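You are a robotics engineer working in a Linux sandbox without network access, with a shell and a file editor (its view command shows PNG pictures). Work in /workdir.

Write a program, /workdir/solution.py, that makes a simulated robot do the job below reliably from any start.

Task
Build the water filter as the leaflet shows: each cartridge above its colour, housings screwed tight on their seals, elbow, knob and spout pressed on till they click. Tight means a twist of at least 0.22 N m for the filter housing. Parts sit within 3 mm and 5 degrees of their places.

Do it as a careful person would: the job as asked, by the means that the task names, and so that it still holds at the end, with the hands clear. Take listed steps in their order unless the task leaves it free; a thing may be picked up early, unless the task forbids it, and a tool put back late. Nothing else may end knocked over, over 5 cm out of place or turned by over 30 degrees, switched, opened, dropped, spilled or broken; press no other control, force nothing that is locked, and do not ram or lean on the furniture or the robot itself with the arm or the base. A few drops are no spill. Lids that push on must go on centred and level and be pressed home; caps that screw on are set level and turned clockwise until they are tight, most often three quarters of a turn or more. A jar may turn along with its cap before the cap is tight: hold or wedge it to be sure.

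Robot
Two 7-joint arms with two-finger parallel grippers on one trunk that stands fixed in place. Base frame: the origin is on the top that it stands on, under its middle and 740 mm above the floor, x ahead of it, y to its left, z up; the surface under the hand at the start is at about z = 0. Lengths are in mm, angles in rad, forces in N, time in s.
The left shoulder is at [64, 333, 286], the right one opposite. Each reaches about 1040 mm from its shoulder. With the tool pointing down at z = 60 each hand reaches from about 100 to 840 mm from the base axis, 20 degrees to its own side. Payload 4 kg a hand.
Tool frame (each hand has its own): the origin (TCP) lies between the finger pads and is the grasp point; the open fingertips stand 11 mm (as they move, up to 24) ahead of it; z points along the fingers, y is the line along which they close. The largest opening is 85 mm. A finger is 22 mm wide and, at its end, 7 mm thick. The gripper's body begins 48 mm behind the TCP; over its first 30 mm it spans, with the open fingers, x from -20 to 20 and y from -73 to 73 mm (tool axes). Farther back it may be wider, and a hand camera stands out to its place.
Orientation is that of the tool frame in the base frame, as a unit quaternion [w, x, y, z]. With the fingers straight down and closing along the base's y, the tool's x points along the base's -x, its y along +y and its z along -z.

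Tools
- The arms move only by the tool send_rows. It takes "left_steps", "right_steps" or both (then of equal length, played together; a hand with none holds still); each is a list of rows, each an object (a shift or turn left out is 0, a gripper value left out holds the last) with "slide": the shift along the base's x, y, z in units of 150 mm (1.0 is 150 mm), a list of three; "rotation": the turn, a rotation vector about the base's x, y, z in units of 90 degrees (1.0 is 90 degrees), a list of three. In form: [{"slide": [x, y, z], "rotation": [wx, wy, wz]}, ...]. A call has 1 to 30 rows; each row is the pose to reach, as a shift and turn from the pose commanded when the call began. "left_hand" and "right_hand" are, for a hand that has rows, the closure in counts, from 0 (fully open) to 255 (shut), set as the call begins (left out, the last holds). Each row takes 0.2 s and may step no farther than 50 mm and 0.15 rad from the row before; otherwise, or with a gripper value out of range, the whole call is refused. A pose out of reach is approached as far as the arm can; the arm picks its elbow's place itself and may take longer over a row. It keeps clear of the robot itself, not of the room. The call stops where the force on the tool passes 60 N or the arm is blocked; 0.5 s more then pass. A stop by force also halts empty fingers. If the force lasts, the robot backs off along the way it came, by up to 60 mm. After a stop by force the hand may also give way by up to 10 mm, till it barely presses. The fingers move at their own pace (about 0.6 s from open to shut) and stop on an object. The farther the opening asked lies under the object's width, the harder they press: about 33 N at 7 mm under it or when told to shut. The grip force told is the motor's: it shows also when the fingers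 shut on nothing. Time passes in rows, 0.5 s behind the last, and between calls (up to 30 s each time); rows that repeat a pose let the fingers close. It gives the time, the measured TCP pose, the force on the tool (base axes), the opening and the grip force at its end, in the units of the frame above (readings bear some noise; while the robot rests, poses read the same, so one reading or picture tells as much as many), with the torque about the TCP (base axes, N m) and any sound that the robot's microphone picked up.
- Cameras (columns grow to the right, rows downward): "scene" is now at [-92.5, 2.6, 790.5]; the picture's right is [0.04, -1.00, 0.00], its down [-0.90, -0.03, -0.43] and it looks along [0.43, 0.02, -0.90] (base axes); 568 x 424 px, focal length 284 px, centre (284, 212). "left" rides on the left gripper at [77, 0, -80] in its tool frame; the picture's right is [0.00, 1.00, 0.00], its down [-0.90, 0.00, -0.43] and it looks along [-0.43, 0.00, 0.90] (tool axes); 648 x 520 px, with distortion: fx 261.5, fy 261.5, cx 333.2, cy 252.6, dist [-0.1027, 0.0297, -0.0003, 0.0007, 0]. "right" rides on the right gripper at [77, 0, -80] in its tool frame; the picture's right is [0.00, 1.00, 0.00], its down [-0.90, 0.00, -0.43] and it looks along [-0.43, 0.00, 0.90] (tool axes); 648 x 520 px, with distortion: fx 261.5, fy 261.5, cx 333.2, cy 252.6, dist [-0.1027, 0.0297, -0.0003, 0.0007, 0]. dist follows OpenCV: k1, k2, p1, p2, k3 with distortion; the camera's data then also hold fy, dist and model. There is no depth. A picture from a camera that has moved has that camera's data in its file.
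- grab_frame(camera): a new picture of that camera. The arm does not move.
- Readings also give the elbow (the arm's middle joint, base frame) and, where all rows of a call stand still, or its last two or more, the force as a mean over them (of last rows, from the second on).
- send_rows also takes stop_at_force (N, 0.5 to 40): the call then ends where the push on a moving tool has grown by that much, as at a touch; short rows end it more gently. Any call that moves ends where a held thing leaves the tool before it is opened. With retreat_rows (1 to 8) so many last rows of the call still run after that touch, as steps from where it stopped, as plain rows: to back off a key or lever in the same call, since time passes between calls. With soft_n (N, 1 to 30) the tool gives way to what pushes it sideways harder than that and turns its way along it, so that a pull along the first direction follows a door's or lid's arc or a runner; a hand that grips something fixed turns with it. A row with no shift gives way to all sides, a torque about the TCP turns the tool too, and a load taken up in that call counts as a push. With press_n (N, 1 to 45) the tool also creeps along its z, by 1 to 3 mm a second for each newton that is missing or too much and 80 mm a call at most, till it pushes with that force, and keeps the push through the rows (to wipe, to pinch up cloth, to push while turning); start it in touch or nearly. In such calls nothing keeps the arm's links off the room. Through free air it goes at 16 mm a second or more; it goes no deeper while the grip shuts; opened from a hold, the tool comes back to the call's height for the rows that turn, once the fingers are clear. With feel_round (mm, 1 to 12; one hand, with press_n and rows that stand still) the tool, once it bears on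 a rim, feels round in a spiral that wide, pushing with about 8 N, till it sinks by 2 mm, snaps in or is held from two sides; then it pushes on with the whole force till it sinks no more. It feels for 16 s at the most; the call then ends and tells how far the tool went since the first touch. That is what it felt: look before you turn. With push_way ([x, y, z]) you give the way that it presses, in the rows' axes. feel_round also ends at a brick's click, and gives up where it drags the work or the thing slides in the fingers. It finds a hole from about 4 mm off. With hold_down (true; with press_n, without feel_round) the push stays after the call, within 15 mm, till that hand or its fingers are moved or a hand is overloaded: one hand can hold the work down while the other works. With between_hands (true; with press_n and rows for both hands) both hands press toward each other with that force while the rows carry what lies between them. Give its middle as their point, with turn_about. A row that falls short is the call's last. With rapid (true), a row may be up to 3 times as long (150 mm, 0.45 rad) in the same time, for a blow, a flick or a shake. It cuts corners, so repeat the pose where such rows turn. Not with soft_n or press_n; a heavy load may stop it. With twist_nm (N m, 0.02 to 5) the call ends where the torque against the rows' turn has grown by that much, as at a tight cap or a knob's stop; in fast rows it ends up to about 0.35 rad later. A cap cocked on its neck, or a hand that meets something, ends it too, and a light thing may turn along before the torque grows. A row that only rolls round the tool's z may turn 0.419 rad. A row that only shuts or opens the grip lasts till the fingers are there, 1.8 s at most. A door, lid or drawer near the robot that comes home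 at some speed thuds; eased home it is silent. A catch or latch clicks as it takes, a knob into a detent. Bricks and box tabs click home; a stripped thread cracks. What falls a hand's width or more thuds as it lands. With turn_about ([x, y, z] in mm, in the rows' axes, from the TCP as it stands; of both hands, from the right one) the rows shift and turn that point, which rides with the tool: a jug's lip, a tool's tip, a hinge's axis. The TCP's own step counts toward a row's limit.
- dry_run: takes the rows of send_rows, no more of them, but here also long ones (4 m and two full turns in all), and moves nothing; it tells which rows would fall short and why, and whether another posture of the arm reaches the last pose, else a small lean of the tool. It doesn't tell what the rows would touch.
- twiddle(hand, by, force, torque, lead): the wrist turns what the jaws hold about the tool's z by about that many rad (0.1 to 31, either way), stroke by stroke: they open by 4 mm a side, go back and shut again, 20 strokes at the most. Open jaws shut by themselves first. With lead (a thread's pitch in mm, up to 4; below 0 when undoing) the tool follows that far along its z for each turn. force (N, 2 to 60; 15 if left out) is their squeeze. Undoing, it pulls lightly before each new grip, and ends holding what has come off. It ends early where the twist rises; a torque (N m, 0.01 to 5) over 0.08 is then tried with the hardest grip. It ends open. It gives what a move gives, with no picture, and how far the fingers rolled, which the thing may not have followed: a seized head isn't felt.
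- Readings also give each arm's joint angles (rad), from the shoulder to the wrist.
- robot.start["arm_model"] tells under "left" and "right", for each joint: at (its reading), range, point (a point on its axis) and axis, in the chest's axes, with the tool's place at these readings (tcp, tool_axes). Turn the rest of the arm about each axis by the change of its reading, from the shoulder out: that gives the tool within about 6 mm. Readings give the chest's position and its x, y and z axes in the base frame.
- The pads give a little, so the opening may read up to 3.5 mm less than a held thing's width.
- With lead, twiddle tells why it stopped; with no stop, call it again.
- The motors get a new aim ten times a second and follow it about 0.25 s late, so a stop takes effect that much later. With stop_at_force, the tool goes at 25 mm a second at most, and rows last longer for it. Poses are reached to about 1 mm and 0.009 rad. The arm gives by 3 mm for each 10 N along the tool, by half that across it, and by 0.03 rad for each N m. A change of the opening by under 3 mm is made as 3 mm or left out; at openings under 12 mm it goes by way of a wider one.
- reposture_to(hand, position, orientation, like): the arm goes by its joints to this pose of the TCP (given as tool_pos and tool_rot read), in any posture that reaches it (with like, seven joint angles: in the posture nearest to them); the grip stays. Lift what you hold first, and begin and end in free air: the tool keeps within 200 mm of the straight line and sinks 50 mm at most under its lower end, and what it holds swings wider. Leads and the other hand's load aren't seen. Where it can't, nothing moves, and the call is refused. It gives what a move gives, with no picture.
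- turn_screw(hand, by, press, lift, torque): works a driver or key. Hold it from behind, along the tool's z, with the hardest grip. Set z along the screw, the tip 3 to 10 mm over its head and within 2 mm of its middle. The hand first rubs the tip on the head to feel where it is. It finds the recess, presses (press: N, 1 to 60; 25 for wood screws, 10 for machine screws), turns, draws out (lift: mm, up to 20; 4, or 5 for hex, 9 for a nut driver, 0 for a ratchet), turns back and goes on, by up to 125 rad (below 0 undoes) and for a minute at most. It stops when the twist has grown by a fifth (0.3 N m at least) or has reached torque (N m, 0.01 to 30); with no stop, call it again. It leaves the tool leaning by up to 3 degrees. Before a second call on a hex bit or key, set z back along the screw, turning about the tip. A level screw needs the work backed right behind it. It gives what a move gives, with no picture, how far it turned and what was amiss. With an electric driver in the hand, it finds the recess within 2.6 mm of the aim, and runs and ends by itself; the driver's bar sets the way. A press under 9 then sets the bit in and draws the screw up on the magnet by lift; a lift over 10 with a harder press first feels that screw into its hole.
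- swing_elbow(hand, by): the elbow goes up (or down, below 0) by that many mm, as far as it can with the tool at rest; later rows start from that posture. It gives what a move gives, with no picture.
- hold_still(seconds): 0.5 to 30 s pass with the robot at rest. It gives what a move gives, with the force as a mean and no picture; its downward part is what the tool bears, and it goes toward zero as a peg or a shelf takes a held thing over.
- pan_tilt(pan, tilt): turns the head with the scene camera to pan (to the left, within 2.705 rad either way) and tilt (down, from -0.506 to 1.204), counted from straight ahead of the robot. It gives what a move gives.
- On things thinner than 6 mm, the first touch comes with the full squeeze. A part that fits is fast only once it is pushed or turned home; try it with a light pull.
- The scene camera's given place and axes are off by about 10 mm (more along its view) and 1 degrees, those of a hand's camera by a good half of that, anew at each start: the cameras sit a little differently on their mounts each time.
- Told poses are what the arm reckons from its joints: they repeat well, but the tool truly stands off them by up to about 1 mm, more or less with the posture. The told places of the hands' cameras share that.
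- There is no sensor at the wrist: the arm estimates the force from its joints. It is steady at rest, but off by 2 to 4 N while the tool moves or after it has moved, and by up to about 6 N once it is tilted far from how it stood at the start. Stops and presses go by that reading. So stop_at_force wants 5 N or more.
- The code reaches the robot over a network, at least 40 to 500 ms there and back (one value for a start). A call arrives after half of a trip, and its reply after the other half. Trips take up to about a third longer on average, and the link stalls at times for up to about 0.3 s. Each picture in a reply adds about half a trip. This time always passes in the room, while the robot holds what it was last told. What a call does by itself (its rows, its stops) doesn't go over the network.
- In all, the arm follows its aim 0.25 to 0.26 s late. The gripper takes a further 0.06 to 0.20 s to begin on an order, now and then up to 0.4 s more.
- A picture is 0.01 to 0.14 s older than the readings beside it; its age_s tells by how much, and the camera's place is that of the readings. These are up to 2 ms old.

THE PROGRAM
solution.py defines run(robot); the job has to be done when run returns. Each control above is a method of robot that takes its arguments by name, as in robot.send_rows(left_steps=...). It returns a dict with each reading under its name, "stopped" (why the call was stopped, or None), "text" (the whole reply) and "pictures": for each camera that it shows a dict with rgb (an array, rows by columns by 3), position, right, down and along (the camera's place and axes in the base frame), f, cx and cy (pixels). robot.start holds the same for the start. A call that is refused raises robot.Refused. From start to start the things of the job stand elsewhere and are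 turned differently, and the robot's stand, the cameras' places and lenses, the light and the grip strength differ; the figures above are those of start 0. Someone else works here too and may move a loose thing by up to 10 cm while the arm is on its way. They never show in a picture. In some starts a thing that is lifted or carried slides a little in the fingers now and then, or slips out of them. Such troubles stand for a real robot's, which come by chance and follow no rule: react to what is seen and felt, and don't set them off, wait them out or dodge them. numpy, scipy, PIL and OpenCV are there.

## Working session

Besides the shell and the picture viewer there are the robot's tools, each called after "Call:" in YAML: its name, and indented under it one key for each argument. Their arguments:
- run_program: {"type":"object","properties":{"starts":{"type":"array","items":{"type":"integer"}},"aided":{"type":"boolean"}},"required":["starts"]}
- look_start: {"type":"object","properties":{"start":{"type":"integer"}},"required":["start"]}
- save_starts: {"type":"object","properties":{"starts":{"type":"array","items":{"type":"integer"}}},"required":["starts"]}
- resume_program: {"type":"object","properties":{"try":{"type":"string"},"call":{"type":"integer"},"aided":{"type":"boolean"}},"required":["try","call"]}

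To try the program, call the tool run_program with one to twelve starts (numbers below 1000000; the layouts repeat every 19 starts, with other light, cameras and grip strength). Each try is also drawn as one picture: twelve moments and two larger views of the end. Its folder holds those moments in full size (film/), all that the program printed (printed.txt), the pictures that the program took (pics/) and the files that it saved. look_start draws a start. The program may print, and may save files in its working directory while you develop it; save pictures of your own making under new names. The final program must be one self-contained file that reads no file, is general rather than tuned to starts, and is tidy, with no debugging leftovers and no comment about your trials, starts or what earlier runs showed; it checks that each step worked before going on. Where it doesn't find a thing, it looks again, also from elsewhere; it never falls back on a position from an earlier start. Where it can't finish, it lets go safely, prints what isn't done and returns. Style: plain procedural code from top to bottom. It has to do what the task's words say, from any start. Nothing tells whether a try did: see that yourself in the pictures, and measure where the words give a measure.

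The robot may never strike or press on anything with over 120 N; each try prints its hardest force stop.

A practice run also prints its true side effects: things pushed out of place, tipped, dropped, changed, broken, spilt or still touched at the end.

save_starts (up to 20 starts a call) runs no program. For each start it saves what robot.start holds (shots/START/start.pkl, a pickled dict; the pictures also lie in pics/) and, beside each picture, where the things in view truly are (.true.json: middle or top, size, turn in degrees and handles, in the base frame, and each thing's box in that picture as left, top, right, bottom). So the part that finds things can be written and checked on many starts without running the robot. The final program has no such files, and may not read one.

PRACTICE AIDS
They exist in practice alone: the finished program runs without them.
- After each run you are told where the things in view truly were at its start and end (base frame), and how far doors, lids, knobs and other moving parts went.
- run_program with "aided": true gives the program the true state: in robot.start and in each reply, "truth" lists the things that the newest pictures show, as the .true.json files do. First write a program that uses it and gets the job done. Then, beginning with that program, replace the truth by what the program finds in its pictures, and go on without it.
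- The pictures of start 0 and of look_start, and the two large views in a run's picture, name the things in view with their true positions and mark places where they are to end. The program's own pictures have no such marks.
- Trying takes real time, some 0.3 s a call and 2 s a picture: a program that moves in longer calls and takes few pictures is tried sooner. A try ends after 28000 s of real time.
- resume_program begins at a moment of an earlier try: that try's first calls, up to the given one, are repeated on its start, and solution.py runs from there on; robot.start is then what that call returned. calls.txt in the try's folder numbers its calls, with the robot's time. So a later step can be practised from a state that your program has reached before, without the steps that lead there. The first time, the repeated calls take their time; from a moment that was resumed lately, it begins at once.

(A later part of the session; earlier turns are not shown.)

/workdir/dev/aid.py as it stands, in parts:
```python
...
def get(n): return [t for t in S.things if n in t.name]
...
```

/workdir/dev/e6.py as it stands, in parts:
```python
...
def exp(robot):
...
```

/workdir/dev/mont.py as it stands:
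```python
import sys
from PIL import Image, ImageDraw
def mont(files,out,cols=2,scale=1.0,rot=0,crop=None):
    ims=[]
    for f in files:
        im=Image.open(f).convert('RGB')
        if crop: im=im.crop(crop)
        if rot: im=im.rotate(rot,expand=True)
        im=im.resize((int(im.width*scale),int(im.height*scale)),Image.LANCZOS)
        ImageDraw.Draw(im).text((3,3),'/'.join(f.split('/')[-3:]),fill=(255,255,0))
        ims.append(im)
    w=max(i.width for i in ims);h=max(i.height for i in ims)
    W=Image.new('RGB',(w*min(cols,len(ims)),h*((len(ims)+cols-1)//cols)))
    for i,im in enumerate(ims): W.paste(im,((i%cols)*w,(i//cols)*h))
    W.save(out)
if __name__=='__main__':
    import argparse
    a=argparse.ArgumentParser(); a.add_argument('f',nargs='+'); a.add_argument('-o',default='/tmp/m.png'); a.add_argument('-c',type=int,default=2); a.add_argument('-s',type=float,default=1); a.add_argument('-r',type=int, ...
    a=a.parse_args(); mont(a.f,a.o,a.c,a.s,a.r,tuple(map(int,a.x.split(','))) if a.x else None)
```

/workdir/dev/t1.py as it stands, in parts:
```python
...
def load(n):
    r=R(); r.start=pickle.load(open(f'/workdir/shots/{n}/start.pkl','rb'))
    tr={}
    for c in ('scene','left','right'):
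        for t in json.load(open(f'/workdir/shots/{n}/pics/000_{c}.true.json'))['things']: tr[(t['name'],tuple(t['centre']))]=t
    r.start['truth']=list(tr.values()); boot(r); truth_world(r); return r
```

Call:
run_program:
  starts: [0,3]
  aided: true

```text
start 0: the program ran to its end; ended at 162 s after 48 calls; force stops 0; side effects: none; picture: runs/023_start0/film.png
truly, at the start (base frame, mm): housing seal middle [253.0, 78.0, 19.0], turned -89.0 degrees; sediment cartridge middle [411.0, -310.0, 40.0], turned 155.0 degrees; housing seal middle [254.0, -7.0, 19.0], turned -89.0 degrees; carbon cartridge middle [97.0, 16.0, 40.0], turned 74.0 degrees; housing seal middle [255.0, -92.0, 19.0], turned -89.0 degrees; mineral cartridge middle [263.0, -244.0, 40.0], turned -15.0 degrees; filter housing middle [437.0, 371.0, 26.0], turned -2.0 degrees; filter housing middle [345.0, 261.0, 26.0], turned 100.0 degrees; filter housing middle [239.0, 303.0, 26.0], turned 94.0 degrees; inlet elbow middle [169.0, -48.0, 8.0], turned 158.0 degrees; valve knob middle [473.0, -189.0, 12.0], turned 31.0 degrees; swivel spout middle [452.0, -253.0, 9.0], turned -77.0 degrees; filter base middle [365.0, 10.0, 25.0], turned -90.0 degrees; seal board middle [254.0, -7.0, 12.0], turned -89.0 degrees; filter leaflet middle [610.0, 123.0, 133.0], turned -87.0 degrees; tap cover middle [400.0, -385.0, 19.0], turned -90.0 degrees
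truly, at the end (base frame, mm): housing seal middle [253.0, 78.0, 19.0], turned -89.0 degrees; sediment cartridge middle [411.0, -310.0, 40.0], turned 155.0 degrees; housing seal middle [254.0, -7.0, 19.0], turned -89.0 degrees; carbon cartridge middle [97.0, 16.0, 40.0], turned 74.0 degrees; housing seal middle [255.0, -92.0, 19.0], turned -89.0 degrees; mineral cartridge middle [263.0, -244.0, 40.0], turned -15.0 degrees; filter housing middle [437.0, 371.0, 26.0], turned -2.0 degrees; filter housing middle [345.0, 261.0, 26.0], turned 100.0 degrees; filter housing middle [239.0, 303.0, 26.0], turned 94.0 degrees; inlet elbow middle [169.0, -48.0, 8.0], turned 158.0 degrees; valve knob middle [473.0, -189.0, 12.0], turned 31.0 degrees; swivel spout middle [452.0, -253.0, 9.0], turned -77.0 degrees; seal board middle [254.0, -7.0, 12.0], turned -89.0 degrees; filter base middle [365.0, 10.0, 25.0], turned -90.0 degrees; filter leaflet middle [610.0, 123.0, 133.0], turned -87.0 degrees
parked 9.9 [array([515.4, 269.4, 912.3]), array([ 496.2, -286.2,  961.2])]
right 130 -330 0 19.5 3.1
right 282.5 -330 6 29.3 4.1
right 435.0 -330 0 37.9 3.4
right 435.0 -110 0 41.2 1.7
right 282.5 -110 6 51.4 3.8
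right 130 -110 0 60.5 3.9
front 0
left 130 110 0 87.6 8.5
left 282.5 110 6 98.4 4.0
left 435.0 110 0 109.2 4.1
left 435.0 300 0 124.5 6.9
left 282.5 300 6 143.0 8.0
left 130 300 0 151.8 3.6
front 0
real time 67

start 3: the program ran to its end; ended at 137 s after 43 calls; force stops 0; side effects: none; picture: runs/023_start3/film.png
truly, at the start (base frame, mm): housing seal middle [263.0, 391.0, 19.0], turned -90.0 degrees; sediment cartridge middle [451.0, 277.0, 40.0], turned -165.0 degrees; housing seal middle [264.0, 306.0, 19.0], turned -90.0 degrees; carbon cartridge middle [180.0, 290.0, 40.0], turned 166.0 degrees; housing seal middle [264.0, 221.0, 19.0], turned -90.0 degrees; mineral cartridge middle [405.0, 102.0, 40.0], turned -176.0 degrees; filter housing middle [69.0, 552.0, 26.0], turned -115.0 degrees; filter housing middle [237.0, 627.0, 26.0], turned 101.0 degrees; filter housing middle [446.0, 635.0, 26.0], turned -72.0 degrees; inlet elbow middle [448.0, 347.0, 8.0], turned 104.0 degrees; swivel spout middle [224.0, 79.0, 9.0], turned 47.0 degrees; tap cover middle [400.0, -35.0, 19.0], turned -90.0 degrees; knurled clamp ring middle [320.0, -40.0, 12.0], turned -90.0 degrees; new tap cartridge middle [243.0, -45.0, 37.0], turned -90.0 degrees; tap handle middle [450.0, -145.0, 13.0], turned -90.0 degrees; slip washer middle [240.0, -110.0, 3.0], turned -90.0 degrees
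truly, at the end (base frame, mm): housing seal middle [263.0, 391.0, 19.0], turned -90.0 degrees; sediment cartridge middle [451.0, 277.0, 40.0], turned -165.0 degrees; housing seal middle [264.0, 306.0, 19.0], turned -90.0 degrees; carbon cartridge middle [180.0, 290.0, 40.0], turned 166.0 degrees; housing seal middle [264.0, 221.0, 19.0], turned -90.0 degrees; mineral cartridge middle [405.0, 102.0, 40.0], turned -176.0 degrees; filter housing middle [69.0, 552.0, 26.0], turned -115.0 degrees; filter housing middle [237.0, 627.0, 26.0], turned 101.0 degrees; filter housing middle [446.0, 635.0, 26.0], turned -72.0 degrees; inlet elbow middle [448.0, 347.0, 8.0], turned 104.0 degrees; valve knob middle [136.0, 441.0, 12.0], turned -13.0 degrees; swivel spout middle [224.0, 79.0, 9.0], turned 47.0 degrees; filter base middle [365.0, 360.0, 25.0], turned -90.0 degrees; seal board middle [264.0, 306.0, 12.0], turned -90.0 degrees
parked 10.7 [array([519.8, 476.3, 892.8]), array([ 490.4, -244.7,  960.9])]
right 130 -330 0 20.4 2.9
right 286.83333333333337 -330 6 30.8 3.9
right 443.6666666666667 -330 0 42.7 4.1
right 443.6666666666667 -110 12 45.6 1.5
right 286.83333333333337 -110 6 55.9 3.6
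right 130 -110 0 66.9 4.2
front 7
left 130 110 0 87.5 4.1
left 286.83333333333337 110 6 97.8 4.1
left 443.6666666666667 110 0 108.1 3.7
left 443.6666666666667 300 0 111.3 1.9
left 286.83333333333337 300 6 126.4 5.6
left 130 300 0 136.9 4.0
front None
real time 53
```

```bash
cd /workdir; python3 dev/mont.py $(ls runs/023_start0/pics/*[th].png | tail -14) -c 4 -s 0.7 -o /tmp/a.png
```

```text
(no output)
```

View /tmp/a.png

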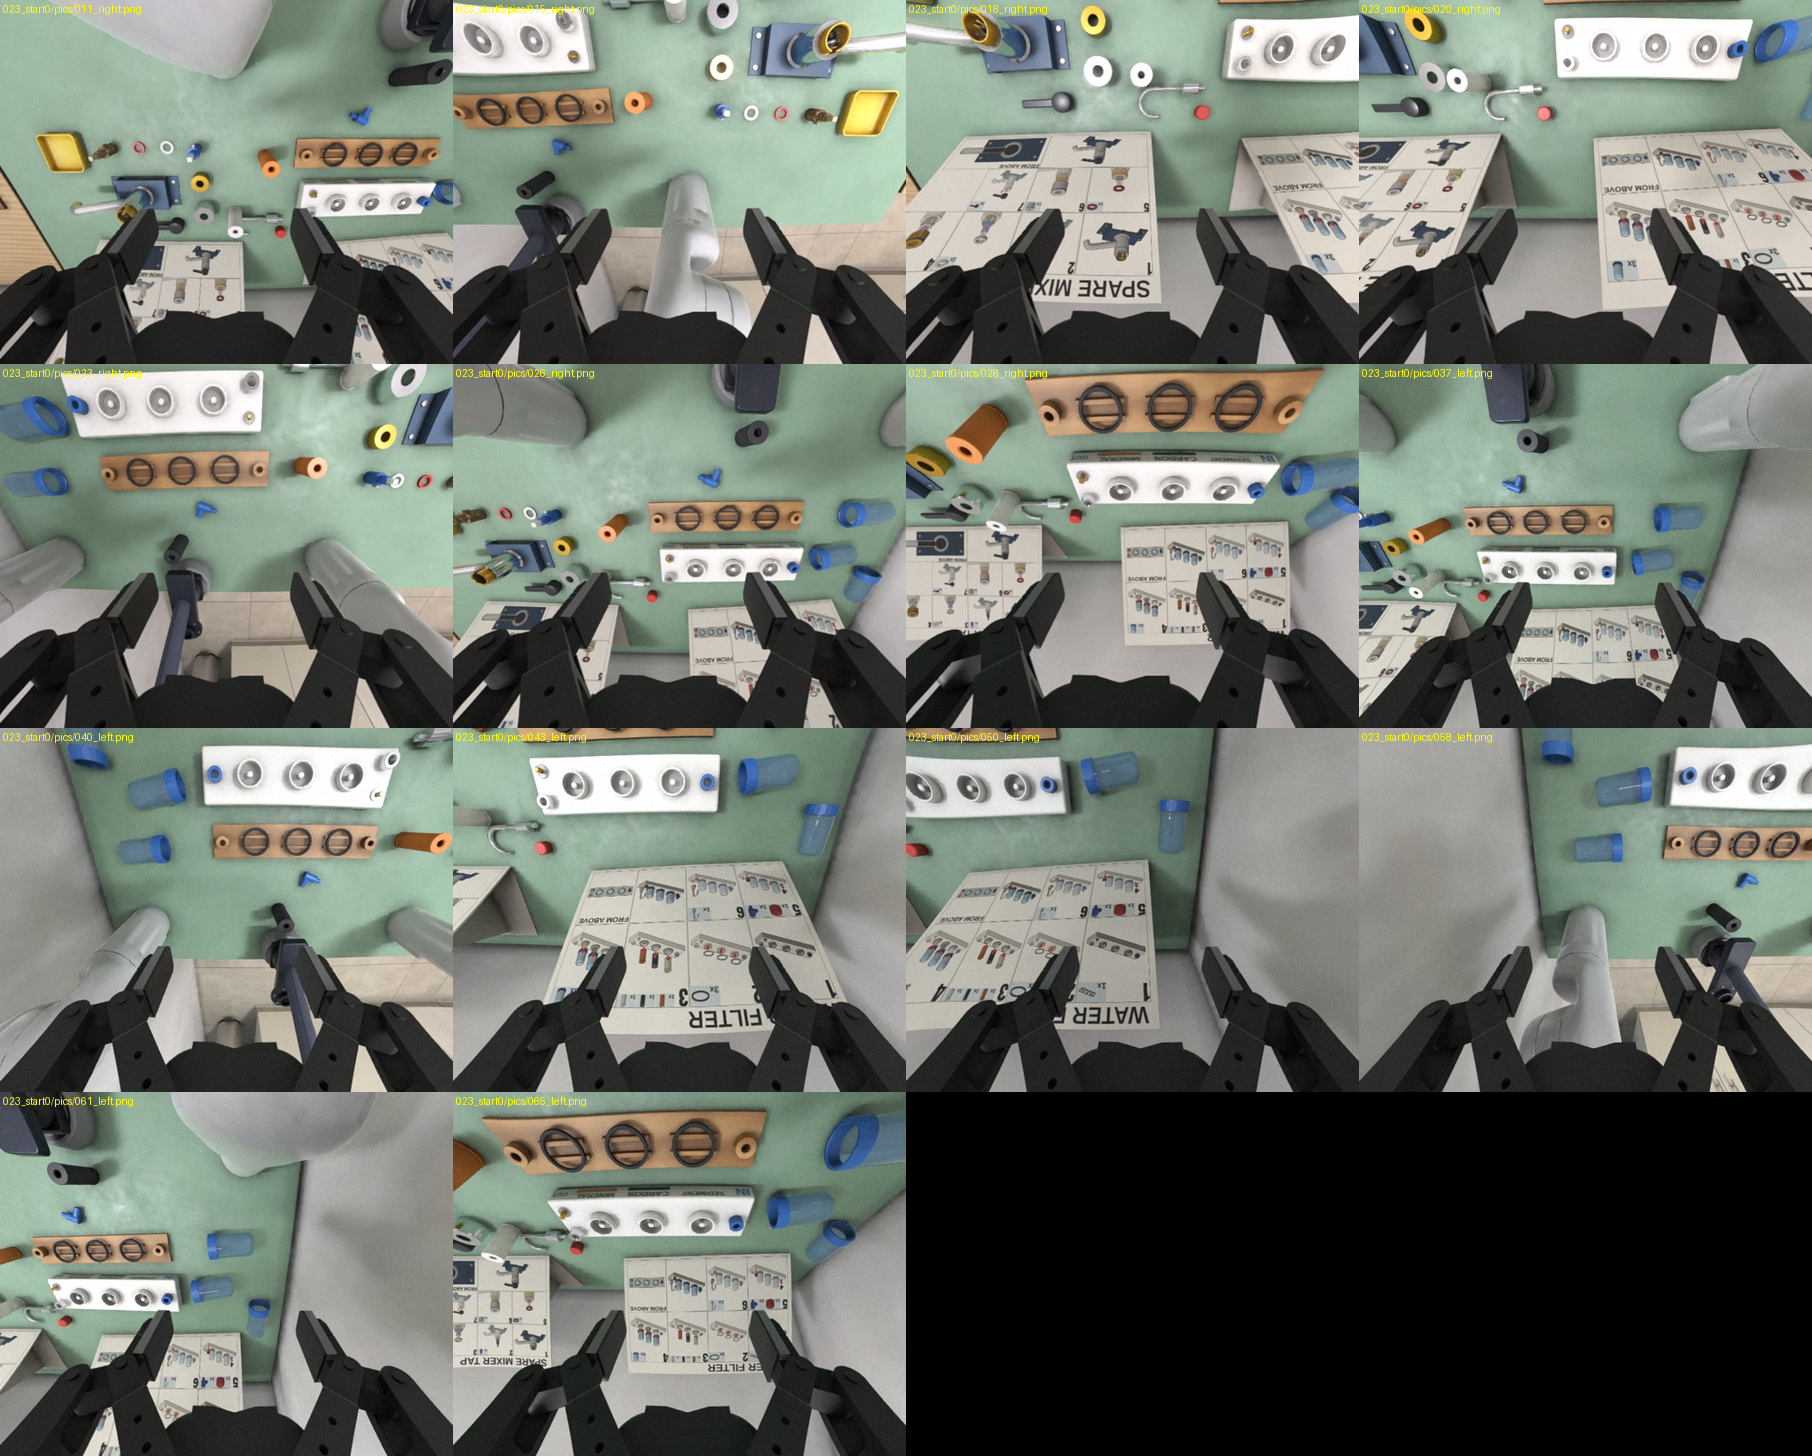

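Call:
run_program:
  starts: [1,2,4,9,10,12,14,17]
  aided: true

```text
start 1: the program ran to its end; ended at 161 s after 50 calls; force stops 0; side effects: none; picture: runs/024_start1/film.png
truly, at the start (base frame, mm): housing seal middle [163.0, 5.0, 19.0], turned -94.0 degrees; sediment cartridge middle [-17.0, -194.0, 40.0], turned -36.0 degrees; housing seal middle [158.0, -80.0, 19.0], turned -94.0 degrees; carbon cartridge middle [337.0, -266.0, 40.0], turned -51.0 degrees; housing seal middle [152.0, -165.0, 19.0], turned -94.0 degrees; mineral cartridge middle [353.0, -57.0, 40.0], turned -163.0 degrees; filter housing middle [306.0, 250.0, 26.0], turned -47.0 degrees; filter housing middle [292.0, 362.0, 26.0], turned -154.0 degrees; filter housing middle [76.0, 223.0, 26.0], turned -172.0 degrees; inlet elbow middle [214.0, 365.0, 8.0], turned 141.0 degrees; valve knob middle [51.0, -238.0, 12.0], turned -154.0 degrees; swivel spout middle [353.0, 50.0, 9.0], turned -89.0 degrees; filter leaflet middle [511.0, 29.0, 133.0], turned -90.0 degrees; filter base middle [265.0, 10.0, 25.0], turned -90.0 degrees; seal board middle [158.0, -80.0, 12.0], turned -94.0 degrees; tap cover middle [300.0, -385.0, 19.0], turned -90.0 degrees
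truly, at the end (base frame, mm): housing seal middle [163.0, 5.0, 19.0], turned -94.0 degrees; sediment cartridge middle [-17.0, -194.0, 40.0], turned -36.0 degrees; housing seal middle [158.0, -80.0, 19.0], turned -94.0 degrees; carbon cartridge middle [337.0, -266.0, 40.0], turned -51.0 degrees; housing seal middle [152.0, -165.0, 19.0], turned -94.0 degrees; mineral cartridge middle [353.0, -57.0, 40.0], turned -163.0 degrees; filter housing middle [306.0, 250.0, 26.0], turned -47.0 degrees; filter housing middle [292.0, 362.0, 26.0], turned -154.0 degrees; filter housing middle [76.0, 223.0, 26.0], turned -172.0 degrees; inlet elbow middle [214.0, 365.0, 8.0], turned 141.0 degrees; valve knob middle [51.0, -238.0, 12.0], turned -154.0 degrees; swivel spout middle [353.0, 50.0, 9.0], turned -89.0 degrees; filter base middle [265.0, 10.0, 25.0], turned -90.0 degrees; seal board middle [158.0, -80.0, 12.0], turned -94.0 degrees; filter leaflet middle [511.0, 29.0, 133.0], turned -90.0 degrees
parked 8.8 [array([496. , 198.3, 921.9]), array([ 519.7, -244. ,  901.5])]
right 130 -330 0 16.7 2.5
right 232.5 -330 6 26.8 4.9
right 335.0 -330 0 34.5 3.8
right 335.0 -110 0 38.1 2.0
right 232.5 -110 6 48.3 4.5
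right 130 -110 0 57.2 4.1
front 4
left 130 110 0 81.9 10.4
left 232.5 110 6 91.5 4.2
left 335.0 110 0 101.5 4.2
left 335.0 300 0 121.4 8.5
left 232.5 300 6 137.3 7.7
left 130 300 0 149.3 5.2
front 4
real time 76

start 2: the program ran to its end; ended at 171 s after 47 calls; force stops 0; side effects: none; picture: runs/024_start2/film.png
truly, at the start (base frame, mm): housing seal middle [243.0, 120.0, 19.0], turned -95.0 degrees; sediment cartridge middle [182.0, -260.0, 40.0], turned 120.0 degrees; housing seal middle [236.0, 36.0, 19.0], turned -95.0 degrees; carbon cartridge middle [411.0, -179.0, 40.0], turned -152.0 degrees; housing seal middle [228.0, -49.0, 19.0], turned -95.0 degrees; mineral cartridge middle [144.0, -105.0, 40.0], turned 95.0 degrees; filter housing middle [449.0, 365.0, 26.0], turned -116.0 degrees; filter housing middle [165.0, 424.0, 26.0], turned 143.0 degrees; filter housing middle [351.0, 315.0, 26.0], turned 87.0 degrees; inlet elbow middle [136.0, 153.0, 8.0], turned 165.0 degrees; valve knob middle [150.0, -191.0, 12.0], turned 132.0 degrees; swivel spout middle [138.0, -25.0, 9.0], turned 48.0 degrees; filter base middle [365.0, 60.0, 25.0], turned -90.0 degrees; filter leaflet middle [564.0, 55.0, 133.0], turned -92.0 degrees; seal board middle [236.0, 36.0, 12.0], turned -95.0 degrees; tap cover middle [400.0, -335.0, 19.0], turned -90.0 degrees
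truly, at the end (base frame, mm): housing seal middle [243.0, 120.0, 19.0], turned -95.0 degrees; sediment cartridge middle [182.0, -260.0, 40.0], turned 120.0 degrees; housing seal middle [236.0, 36.0, 19.0], turned -95.0 degrees; carbon cartridge middle [411.0, -179.0, 40.0], turned -152.0 degrees; housing seal middle [228.0, -49.0, 19.0], turned -95.0 degrees; mineral cartridge middle [144.0, -105.0, 40.0], turned 95.0 degrees; filter housing middle [449.0, 365.0, 26.0], turned -116.0 degrees; filter housing middle [165.0, 424.0, 26.0], turned 143.0 degrees; filter housing middle [351.0, 315.0, 26.0], turned 87.0 degrees; inlet elbow middle [136.0, 153.0, 8.0], turned 165.0 degrees; valve knob middle [150.0, -191.0, 12.0], turned 132.0 degrees; swivel spout middle [138.0, -25.0, 9.0], turned 48.0 degrees; seal board middle [236.0, 36.0, 12.0], turned -95.0 degrees; filter base middle [365.0, 60.0, 25.0], turned -90.0 degrees; filter leaflet middle [564.0, 55.0, 133.0], turned -92.0 degrees
parked 10.0 [array([448.7, 154.4, 988.2]), array([ 496.3, -286.7,  960.5])]
right 130 -330 0 19.8 3.2
right 282.5 -330 6 28.7 5.2
right 435.0 -330 0 38.0 4.1
right 435.0 -110 0 41.8 2.5
right 282.5 -110 6 53.6 4.6
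right 130 -110 0 64.5 4.8
front 0
left 130 110 0 91.0 10.5
left 282.5 110 6 101.8 4.4
left 435.0 110 0 112.4 4.3
left 435.0 300 0 128.3 7.0
left 282.5 300 6 150.2 8.4
left 130 300 0 160.0 4.2
front 0
real time 78

start 4: the program ran to its end; ended at 157 s after 46 calls; force stops 0; side effects: none; picture: runs/024_start4/film.png
truly, at the start (base frame, mm): housing seal middle [206.0, 131.0, 19.0], turned -93.0 degrees; sediment cartridge middle [168.0, -257.0, 40.0], turned 29.0 degrees; housing seal middle [202.0, 46.0, 19.0], turned -93.0 degrees; carbon cartridge middle [465.0, 76.0, 40.0], turned -53.0 degrees; housing seal middle [198.0, -39.0, 19.0], turned -93.0 degrees; mineral cartridge middle [318.0, -172.0, 40.0], turned 124.0 degrees; filter housing middle [460.0, 175.0, 26.0], turned -85.0 degrees; filter housing middle [90.0, 200.0, 26.0], turned -68.0 degrees; filter housing middle [413.0, 300.0, 26.0], turned -93.0 degrees; inlet elbow middle [313.0, 413.0, 8.0], turned 31.0 degrees; valve knob middle [460.0, -122.0, 12.0], turned -25.0 degrees; swivel spout middle [206.0, -134.0, 12.0], turned -94.0 degrees; filter base middle [365.0, 60.0, 25.0], turned -90.0 degrees; filter leaflet middle [612.0, 78.0, 133.0], turned -89.0 degrees; seal board middle [202.0, 46.0, 12.0], turned -93.0 degrees; tap cover middle [400.0, -335.0, 19.0], turned -90.0 degrees
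truly, at the end (base frame, mm): housing seal middle [206.0, 131.0, 19.0], turned -93.0 degrees; sediment cartridge middle [168.0, -257.0, 40.0], turned 29.0 degrees; housing seal middle [202.0, 46.0, 19.0], turned -93.0 degrees; carbon cartridge middle [465.0, 76.0, 40.0], turned -53.0 degrees; housing seal middle [198.0, -39.0, 19.0], turned -93.0 degrees; mineral cartridge middle [318.0, -172.0, 40.0], turned 124.0 degrees; filter housing middle [460.0, 175.0, 26.0], turned -85.0 degrees; filter housing middle [90.0, 200.0, 26.0], turned -68.0 degrees; filter housing middle [413.0, 300.0, 26.0], turned -93.0 degrees; inlet elbow middle [313.0, 413.0, 8.0], turned 31.0 degrees; valve knob middle [460.0, -122.0, 12.0], turned -25.0 degrees; swivel spout middle [206.0, -134.0, 12.0], turned -94.0 degrees; seal board middle [202.0, 46.0, 12.0], turned -93.0 degrees; filter base middle [365.0, 60.0, 25.0], turned -90.0 degrees; filter leaflet middle [612.0, 78.0, 133.0], turned -89.0 degrees
parked 9.0 [array([538.3, 253.5, 877.5]), array([ 492. , -258.9,  962.1])]
right 130 -330 0 16.8 2.8
right 282.5 -330 6 24.9 3.4
right 435.0 -330 0 33.3 3.7
right 435.0 -110 0 36.4 2.2
right 282.5 -110 6 47.4 5.3
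right 130 -110 0 57.5 4.4
front 0
left 130 110 0 83.3 9.2
left 282.5 110 6 93.3 3.9
left 435.0 110 0 103.1 3.8
left 435.0 300 0 117.3 6.5
left 282.5 300 6 138.5 9.0
left 130 300 0 147.5 3.9
front 0
real time 70

start 9: the program ran to its end; ended at 161 s after 47 calls; force stops 0; side effects: none; picture: runs/024_start9/film.png
truly, at the start (base frame, mm): housing seal middle [256.0, 164.0, 19.0], turned -91.0 degrees; sediment cartridge middle [42.0, -188.0, 40.0], turned 129.0 degrees; housing seal middle [254.0, 79.0, 19.0], turned -91.0 degrees; carbon cartridge middle [146.0, -1.0, 40.0], turned 163.0 degrees; housing seal middle [253.0, -6.0, 19.0], turned -91.0 degrees; mineral cartridge middle [452.0, 205.0, 40.0], turned 147.0 degrees; filter housing middle [348.0, 316.0, 26.0], turned 180.0 degrees; filter housing middle [140.0, 197.0, 26.0], turned 55.0 degrees; filter housing middle [191.0, 365.0, 26.0], turned 33.0 degrees; inlet elbow middle [265.0, 433.0, 8.0], turned 150.0 degrees; valve knob middle [428.0, -153.0, 12.0], turned 20.0 degrees; swivel spout middle [112.0, -147.0, 9.0], turned 48.0 degrees; filter leaflet middle [605.0, 116.0, 133.0], turned -94.0 degrees; filter base middle [365.0, 60.0, 25.0], turned -90.0 degrees; seal board middle [254.0, 79.0, 12.0], turned -91.0 degrees
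truly, at the end (base frame, mm): housing seal middle [256.0, 164.0, 19.0], turned -91.0 degrees; sediment cartridge middle [42.0, -188.0, 40.0], turned 129.0 degrees; housing seal middle [254.0, 79.0, 19.0], turned -91.0 degrees; carbon cartridge middle [146.0, -1.0, 40.0], turned 163.0 degrees; housing seal middle [253.0, -6.0, 19.0], turned -91.0 degrees; mineral cartridge middle [452.0, 205.0, 40.0], turned 147.0 degrees; filter housing middle [348.0, 316.0, 26.0], turned 180.0 degrees; filter housing middle [140.0, 197.0, 26.0], turned 55.0 degrees; filter housing middle [191.0, 365.0, 26.0], turned 33.0 degrees; inlet elbow middle [265.0, 433.0, 8.0], turned 150.0 degrees; valve knob middle [428.0, -153.0, 12.0], turned 20.0 degrees; swivel spout middle [112.0, -147.0, 9.0], turned 48.0 degrees; seal board middle [254.0, 79.0, 12.0], turned -91.0 degrees; filter base middle [365.0, 60.0, 25.0], turned -90.0 degrees; filter leaflet middle [605.0, 116.0, 133.0], turned -94.0 degrees
parked 12.2 [array([508.3, 294.6, 893. ]), array([ 495.2, -271.4,  959.1])]
right 130 -330 0 20.6 2.9
right 282.5 -330 6 29.1 4.1
right 435.0 -330 0 37.8 4.0
right 435.0 -110 0 41.1 2.4
right 282.5 -110 6 52.5 4.7
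right 130 -110 0 62.8 4.3
front 0
left 130 110 0 86.8 9.0
left 282.5 110 6 97.1 4.5
left 435.0 110 0 107.2 4.5
left 435.0 300 0 121.8 7.2
left 282.5 300 6 142.4 8.5
left 130 300 0 151.8 3.8
front 0
real time 74

start 10: the program ran to its end; ended at 146 s after 43 calls; force stops 0; side effects: none; picture: runs/024_start10/film.png
truly, at the start (base frame, mm): housing seal middle [195.0, 295.0, 19.0], turned -90.0 degrees; sediment cartridge middle [113.0, -3.0, 40.0], turned -119.0 degrees; housing seal middle [195.0, 210.0, 19.0], turned -90.0 degrees; carbon cartridge middle [72.0, -132.0, 40.0], turned -10.0 degrees; housing seal middle [195.0, 125.0, 19.0], turned -90.0 degrees; mineral cartridge middle [252.0, 11.0, 40.0], turned -89.0 degrees; filter housing middle [262.0, 431.0, 26.0], turned -93.0 degrees; filter housing middle [405.0, 548.0, 26.0], turned -110.0 degrees; filter housing middle [119.0, 465.0, 26.0], turned 51.0 degrees; inlet elbow middle [217.0, 592.0, 8.0], turned 94.0 degrees; valve knob middle [75.0, 198.0, 12.0], turned -154.0 degrees; swivel spout middle [306.0, -25.0, 9.0], turned -142.0 degrees; filter leaflet middle [496.0, 166.0, 133.0], turned -91.0 degrees; tap cover middle [350.0, -185.0, 19.0], turned -90.0 degrees; filter base middle [315.0, 210.0, 25.0], turned -90.0 degrees; knurled clamp ring middle [270.0, -190.0, 12.0], turned -90.0 degrees
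truly, at the end (base frame, mm): housing seal middle [195.0, 295.0, 19.0], turned -90.0 degrees; sediment cartridge middle [113.0, -3.0, 40.0], turned -119.0 degrees; housing seal middle [195.0, 210.0, 19.0], turned -90.0 degrees; carbon cartridge middle [72.0, -132.0, 40.0], turned -10.0 degrees; housing seal middle [195.0, 125.0, 19.0], turned -90.0 degrees; mineral cartridge middle [252.0, 11.0, 40.0], turned -89.0 degrees; filter housing middle [262.0, 431.0, 26.0], turned -93.0 degrees; filter housing middle [405.0, 548.0, 26.0], turned -110.0 degrees; filter housing middle [119.0, 465.0, 26.0], turned 51.0 degrees; inlet elbow middle [217.0, 592.0, 8.0], turned 94.0 degrees; valve knob middle [75.0, 198.0, 12.0], turned -154.0 degrees; swivel spout middle [306.0, -25.0, 9.0], turned -142.0 degrees; seal board middle [195.0, 210.0, 12.0], turned -90.0 degrees; filter base middle [315.0, 210.0, 25.0], turned -90.0 degrees
parked 9.8 [array([538.2, 426.6, 881.7]), array([ 494.1, -269.1,  961.3])]
right 130 -330 0 19.8 3.8
right 257.5 -330 6 30.6 4.6
right 385.0 -330 0 42.0 4.9
right 385.0 -110 0 45.5 2.4
right 257.5 -110 6 57.3 4.5
right 130 -110 0 68.0 4.5
front 0
left 130 110 0 81.5 5.8
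left 257.5 110 6 93.2 6.2
left 385.0 110 0 101.4 3.9
left 385.0 300 0 121.8 8.0
left 257.5 300 6 135.5 5.6
left 130 300 0 145.3 4.4
front None
real time 68

start 12: the program ran to its end; ended at 113 s after 35 calls; force stops 0; side effects: none; picture: runs/024_start12/film.png
truly, at the start (base frame, mm): housing seal middle [259.0, 341.0, 19.0], turned -97.0 degrees; sediment cartridge middle [231.0, -17.0, 40.0], turned -178.0 degrees; housing seal middle [249.0, 257.0, 19.0], turned -97.0 degrees; carbon cartridge middle [58.0, 140.0, 40.0], turned 47.0 degrees; housing seal middle [238.0, 172.0, 19.0], turned -97.0 degrees; mineral cartridge middle [468.0, 354.0, 40.0], turned -8.0 degrees; filter housing middle [337.0, 494.0, 26.0], turned 5.0 degrees; filter housing middle [140.0, 494.0, 26.0], turned 20.0 degrees; filter housing middle [459.0, 435.0, 26.0], turned -23.0 degrees; inlet elbow middle [473.0, 514.0, 8.0], turned 41.0 degrees; valve knob middle [146.0, 278.0, 12.0], turned -62.0 degrees; swivel spout middle [448.0, 43.0, 9.0], turned 21.0 degrees; tap cover middle [400.0, -135.0, 19.0], turned -90.0 degrees; knurled clamp ring middle [320.0, -140.0, 12.0], turned -90.0 degrees; new tap cartridge middle [243.0, -145.0, 37.0], turned -90.0 degrees; filter base middle [365.0, 260.0, 25.0], turned -90.0 degrees
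truly, at the end (base frame, mm): housing seal middle [259.0, 341.0, 19.0], turned -97.0 degrees; sediment cartridge middle [231.0, -17.0, 40.0], turned -178.0 degrees; housing seal middle [249.0, 257.0, 19.0], turned -97.0 degrees; carbon cartridge middle [58.0, 140.0, 40.0], turned 47.0 degrees; housing seal middle [238.0, 172.0, 19.0], turned -97.0 degrees; mineral cartridge middle [468.0, 354.0, 40.0], turned -8.0 degrees; filter housing middle [337.0, 494.0, 26.0], turned 5.0 degrees; filter housing middle [140.0, 494.0, 26.0], turned 20.0 degrees; filter housing middle [459.0, 435.0, 26.0], turned -23.0 degrees; inlet elbow middle [473.0, 514.0, 8.0], turned 41.0 degrees; valve knob middle [146.0, 278.0, 12.0], turned -62.0 degrees; swivel spout middle [448.0, 43.0, 9.0], turned 21.0 degrees; seal board middle [249.0, 257.0, 12.0], turned -97.0 degrees; filter base middle [365.0, 260.0, 25.0], turned -90.0 degrees
parked 8.2 [array([530.7, 422.8, 907.8]), array([ 492.1, -252.6,  959.4])]
right 130 -330 0 17.4 2.8
right 282.5 -330 6 27.8 5.1
right 435.0 -330 0 39.0 5.5
right 435.0 -110 12 42.1 2.3
right 282.5 -110 6 52.2 4.5
right 130 -110 0 61.8 4.2
front 4
left 130 110 0 74.2 5.3
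left 282.5 110 6 83.5 4.3
left 435.0 110 0 92.9 3.9
left 435.0 300 0 95.5 1.8
left 282.5 300 6 105.1 3.6
left 130 300 0 113.1 3.9
front None
real time 54

start 14: the program ran to its end; ended at 110 s after 36 calls; force stops 0; side effects: none; picture: runs/024_start14/film.png
truly, at the start (base frame, mm): housing seal middle [247.0, 342.0, 19.0], turned -89.0 degrees; sediment cartridge middle [442.0, 113.0, 40.0], turned 0.0 degrees; housing seal middle [248.0, 257.0, 19.0], turned -89.0 degrees; carbon cartridge middle [341.0, -9.0, 40.0], turned 151.0 degrees; housing seal middle [249.0, 172.0, 19.0], turned -89.0 degrees; mineral cartridge middle [456.0, 42.0, 40.0], turned 47.0 degrees; filter housing middle [324.0, 599.0, 26.0], turned -70.0 degrees; filter housing middle [143.0, 477.0, 26.0], turned -151.0 degrees; filter housing middle [265.0, 490.0, 26.0], turned 171.0 degrees; inlet elbow middle [161.0, 253.0, 8.0], turned 153.0 degrees; valve knob middle [332.0, -82.0, 12.0], turned -156.0 degrees; swivel spout middle [140.0, 98.0, 9.0], turned 75.0 degrees; filter base middle [365.0, 260.0, 25.0], turned -90.0 degrees; filter leaflet middle [583.0, 328.0, 133.0], turned -88.0 degrees; tap cover middle [400.0, -135.0, 19.0], turned -90.0 degrees; knurled clamp ring middle [320.0, -140.0, 12.0], turned -90.0 degrees
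truly, at the end (base frame, mm): housing seal middle [247.0, 342.0, 19.0], turned -89.0 degrees; sediment cartridge middle [442.0, 113.0, 40.0], turned 0.0 degrees; housing seal middle [248.0, 257.0, 19.0], turned -89.0 degrees; carbon cartridge middle [341.0, -9.0, 40.0], turned 151.0 degrees; housing seal middle [249.0, 172.0, 19.0], turned -89.0 degrees; mineral cartridge middle [456.0, 42.0, 40.0], turned 47.0 degrees; filter housing middle [324.0, 599.0, 26.0], turned -70.0 degrees; filter housing middle [143.0, 477.0, 26.0], turned -151.0 degrees; filter housing middle [265.0, 490.0, 26.0], turned 171.0 degrees; inlet elbow middle [161.0, 253.0, 8.0], turned 153.0 degrees; valve knob middle [332.0, -82.0, 12.0], turned -156.0 degrees; swivel spout middle [140.0, 98.0, 9.0], turned 75.0 degrees; seal board middle [248.0, 257.0, 12.0], turned -89.0 degrees; filter base middle [365.0, 260.0, 25.0], turned -90.0 degrees
parked 9.4 [array([547.5, 312.2, 879.5]), array([ 496.3, -275.5,  959.6])]
right 130 -330 0 17.6 3.1
right 282.5 -330 6 27.6 4.8
right 435.0 -330 0 38.5 4.6
right 435.0 -110 12 41.2 2.1
right 282.5 -110 6 51.0 4.5
right 130 -110 0 61.0 4.4
front 4
left 130 110 0 72.3 4.9
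left 282.5 110 6 81.3 4.2
left 435.0 110 0 90.4 3.8
left 435.0 300 0 92.7 1.6
left 282.5 300 6 102.0 3.6
left 130 300 0 109.7 3.6
front None
real time 53

start 17: the program ran to its end; ended at 119 s after 35 calls; force stops 0; side effects: none; picture: runs/024_start17/film.png
truly, at the start (base frame, mm): housing seal middle [255.0, 376.0, 19.0], turned -96.0 degrees; sediment cartridge middle [458.0, 156.0, 40.0], turned -88.0 degrees; housing seal middle [245.0, 291.0, 19.0], turned -96.0 degrees; carbon cartridge middle [465.0, 93.0, 40.0], turned -129.0 degrees; housing seal middle [236.0, 207.0, 19.0], turned -96.0 degrees; mineral cartridge middle [432.0, 26.0, 40.0], turned 34.0 degrees; filter housing middle [413.0, 601.0, 26.0], turned 47.0 degrees; filter housing middle [433.0, 474.0, 26.0], turned -60.0 degrees; inlet elbow middle [476.0, 275.0, 8.0], turned 86.0 degrees; valve knob middle [390.0, -45.0, 12.0], turned 7.0 degrees; swivel spout middle [230.0, 119.0, 12.0], turned -48.0 degrees; filter base middle [365.0, 260.0, 25.0], turned -90.0 degrees; filter leaflet middle [611.0, 259.0, 133.0], turned -90.0 degrees; tap cover middle [400.0, -135.0, 19.0], turned -90.0 degrees; knurled clamp ring middle [320.0, -140.0, 12.0], turned -90.0 degrees; seal board middle [245.0, 291.0, 12.0], turned -96.0 degrees
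truly, at the end (base frame, mm): housing seal middle [255.0, 376.0, 19.0], turned -96.0 degrees; sediment cartridge middle [458.0, 156.0, 40.0], turned -88.0 degrees; housing seal middle [245.0, 291.0, 19.0], turned -96.0 degrees; carbon cartridge middle [465.0, 93.0, 40.0], turned -129.0 degrees; housing seal middle [236.0, 207.0, 19.0], turned -96.0 degrees; mineral cartridge middle [432.0, 26.0, 40.0], turned 34.0 degrees; filter housing middle [413.0, 601.0, 26.0], turned 47.0 degrees; filter housing middle [111.0, 476.0, 26.0], turned 72.0 degrees; filter housing middle [433.0, 474.0, 26.0], turned -60.0 degrees; inlet elbow middle [476.0, 275.0, 8.0], turned 86.0 degrees; valve knob middle [390.0, -45.0, 12.0], turned 7.0 degrees; swivel spout middle [230.0, 119.0, 12.0], turned -48.0 degrees; seal board middle [245.0, 291.0, 12.0], turned -96.0 degrees; filter base middle [365.0, 260.0, 25.0], turned -90.0 degrees
parked 9.1 [array([545.1, 303.8, 884.9]), array([ 495.4, -275.6,  959.9])]
right 130 -330 0 18.9 2.9
right 282.5 -330 6 29.5 5.0
right 435.0 -330 0 41.0 5.5
right 435.0 -110 12 44.3 1.8
right 282.5 -110 6 54.6 4.2
right 130 -110 0 65.1 4.5
front 4
left 130 110 0 77.9 5.4
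left 282.5 110 6 87.5 4.2
left 435.0 110 0 97.2 4.0
left 435.0 300 0 100.0 1.8
left 282.5 300 6 109.9 3.9
left 130 300 0 118.2 4.1
front None
real time 55
```

```bash
cd /workdir; tail -qn1 runs/024*/printed.txt; df -h /workdir | tail -1
```

```text
real time 76
real time 68
real time 54
real time 53
real time 55
real time 78
real time 70
real time 74
/dev/vda        252G  2.3G   79G   3% /
```

```bash
cd /workdir
python3 dev/mont.py $(for s in 1 2 4 9 10 12 14 17; do ls runs/024_start$s/pics/*right.png | sed -n '4p'; ls runs/024_start$s/pics/*left.png | sed -n '3p'; done) -c 4 -s 0.75 -x 0,0,648,340 -o /tmp/a.png
cat > /tmp/h.py <<'E'
import pickle,numpy as np,cv2,glob
np.set_printoptions(precision=2,suppress=True,linewidth=170)
for r in sorted(glob.glob('runs/02[34]_*')):
  L=pickle.load(open(f'{r}/log.pkl','rb')); out={}
  for l in L[1:]:
    o=l.get('out') or {}
    for c,p in (o.get('pictures') or {}).items():
        f=np.log(cv2.GaussianBlur(p['rgb'][:290].astype(np.float32),(0,0),1.5)+4).reshape(-1,3); u=f[:,0]-f[:,1]; v=f[:,2]-f[:,1]; g=-np.maximum(u,v)
        k=(g>np.percentile(g,90)-0.07)&(f[:,1]>3.8)
        out.setdefault(c,[]).append([np.exp(np.median(f[k,1])),np.median(u[k]),np.median(v[k]),u[k].std(),v[k].std(),(p['rgb'][...,1]>250).mean()])
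  for c,v in out.items(): v=np.array(v); print(r[5:],c,v.min(0),v.max(0))
E
python3 /tmp/h.py
```

```text
023_start0 scene [158.86  -0.18  -0.13   0.03   0.02   0.  ] [171.95  -0.17  -0.13   0.03   0.02   0.  ]
023_start0 right [164.67  -0.15  -0.12   0.01   0.02   0.  ] [193.61  -0.14  -0.11   0.02   0.02   0.04]
023_start0 left [131.72  -0.18  -0.14   0.02   0.02   0.  ] [179.43  -0.16  -0.12   0.02   0.02   0.03]
023_start3 scene [135.26  -0.21  -0.1    0.04   0.03   0.  ] [137.85  -0.2   -0.1    0.04   0.03   0.  ]
023_start3 right [148.96  -0.15  -0.13   0.01   0.02   0.  ] [185.12  -0.14  -0.13   0.02   0.02   0.03]
023_start3 left [129.09  -0.22  -0.1    0.02   0.02   0.  ] [151.28  -0.21  -0.09   0.03   0.03   0.  ]
024_start1 scene [118.74  -0.17  -0.18   0.02   0.02   0.  ] [134.3   -0.17  -0.17   0.02   0.02   0.  ]
024_start1 right [120.75  -0.07  -0.26   0.02   0.03   0.  ] [156.81  -0.06  -0.23   0.02   0.04   0.  ]
024_start1 left [118.43  -0.17  -0.19   0.02   0.02   0.  ] [150.1   -0.15  -0.17   0.02   0.02   0.03]
024_start10 scene [134.2   -0.15  -0.17   0.02   0.02   0.  ] [141.86  -0.15  -0.16   0.02   0.02   0.  ]
024_start10 right [139.06  -0.15  -0.17   0.02   0.02   0.  ] [187.87  -0.14  -0.15   0.02   0.03   0.03]
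024_start10 left [121.86  -0.15  -0.21   0.02   0.02   0.  ] [145.72  -0.14  -0.18   0.02   0.03   0.03]
024_start12 scene [133.36  -0.11  -0.17   0.02   0.02   0.  ] [143.37  -0.1   -0.17   0.02   0.02   0.  ]
024_start12 right [127.17  -0.16  -0.13   0.02   0.02   0.  ] [169.59  -0.15  -0.12   0.02   0.02   0.01]
024_start12 left [105.14  -0.18  -0.12   0.02   0.02   0.  ] [123.67  -0.18  -0.1    0.02   0.03   0.  ]
024_start14 scene [166.43  -0.12  -0.19   0.02   0.03   0.  ] [185.77  -0.12  -0.18   0.02   0.03   0.01]
024_start14 right [214.68  -0.12  -0.2    0.02   0.03   0.19] [245.88  -0.11  -0.19   0.02   0.03   0.38]
024_start14 left [127.86  -0.11  -0.21   0.02   0.02   0.  ] [145.32  -0.11  -0.2    0.02   0.03   0.  ]
024_start17 scene [141.88  -0.17  -0.2    0.02   0.02   0.  ] [146.81  -0.17  -0.2    0.02   0.02   0.  ]
024_start17 right [174.18  -0.15  -0.2    0.01   0.02   0.02] [209.69  -0.14  -0.19   0.02   0.03   0.06]
024_start17 left [126.64  -0.18  -0.2    0.02   0.02   0.  ] [157.82  -0.17  -0.19   0.02   0.03   0.01]
024_start2 scene [115.68  -0.11  -0.16   0.02   0.02   0.  ] [124.72  -0.1   -0.15   0.02   0.02   0.  ]
024_start2 right [114.56  -0.16  -0.09   0.02   0.02   0.  ] [144.99  -0.15  -0.07   0.03   0.03   0.  ]
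024_start2 left [116.3   -0.19  -0.12   0.02   0.02   0.  ] [161.69  -0.17  -0.1    0.03   0.02   0.02]
024_start4 scene [156.4   -0.18  -0.17   0.02   0.02   0.  ] [172.03  -0.18  -0.16   0.02   0.02   0.  ]
024_start4 right [203.57  -0.13  -0.2    0.02   0.02   0.03] [224.37  -0.12  -0.19   0.02   0.03   0.2 ]
024_start4 left [147.34  -0.17  -0.15   0.02   0.02   0.  ] [173.11  -0.16  -0.13   0.02   0.03   0.04]
024_start9 scene [139.06  -0.15  -0.21   0.02   0.02   0.  ] [152.31  -0.14  -0.2    0.02   0.03   0.  ]
024_start9 right [136.53  -0.13  -0.21   0.02   0.02   0.  ] [177.57  -0.13  -0.2    0.02   0.03   0.01]
024_start9 left [115.28  -0.14  -0.23   0.02   0.02   0.  ] [142.27  -0.12  -0.2    0.02   0.03   0.  ]
```

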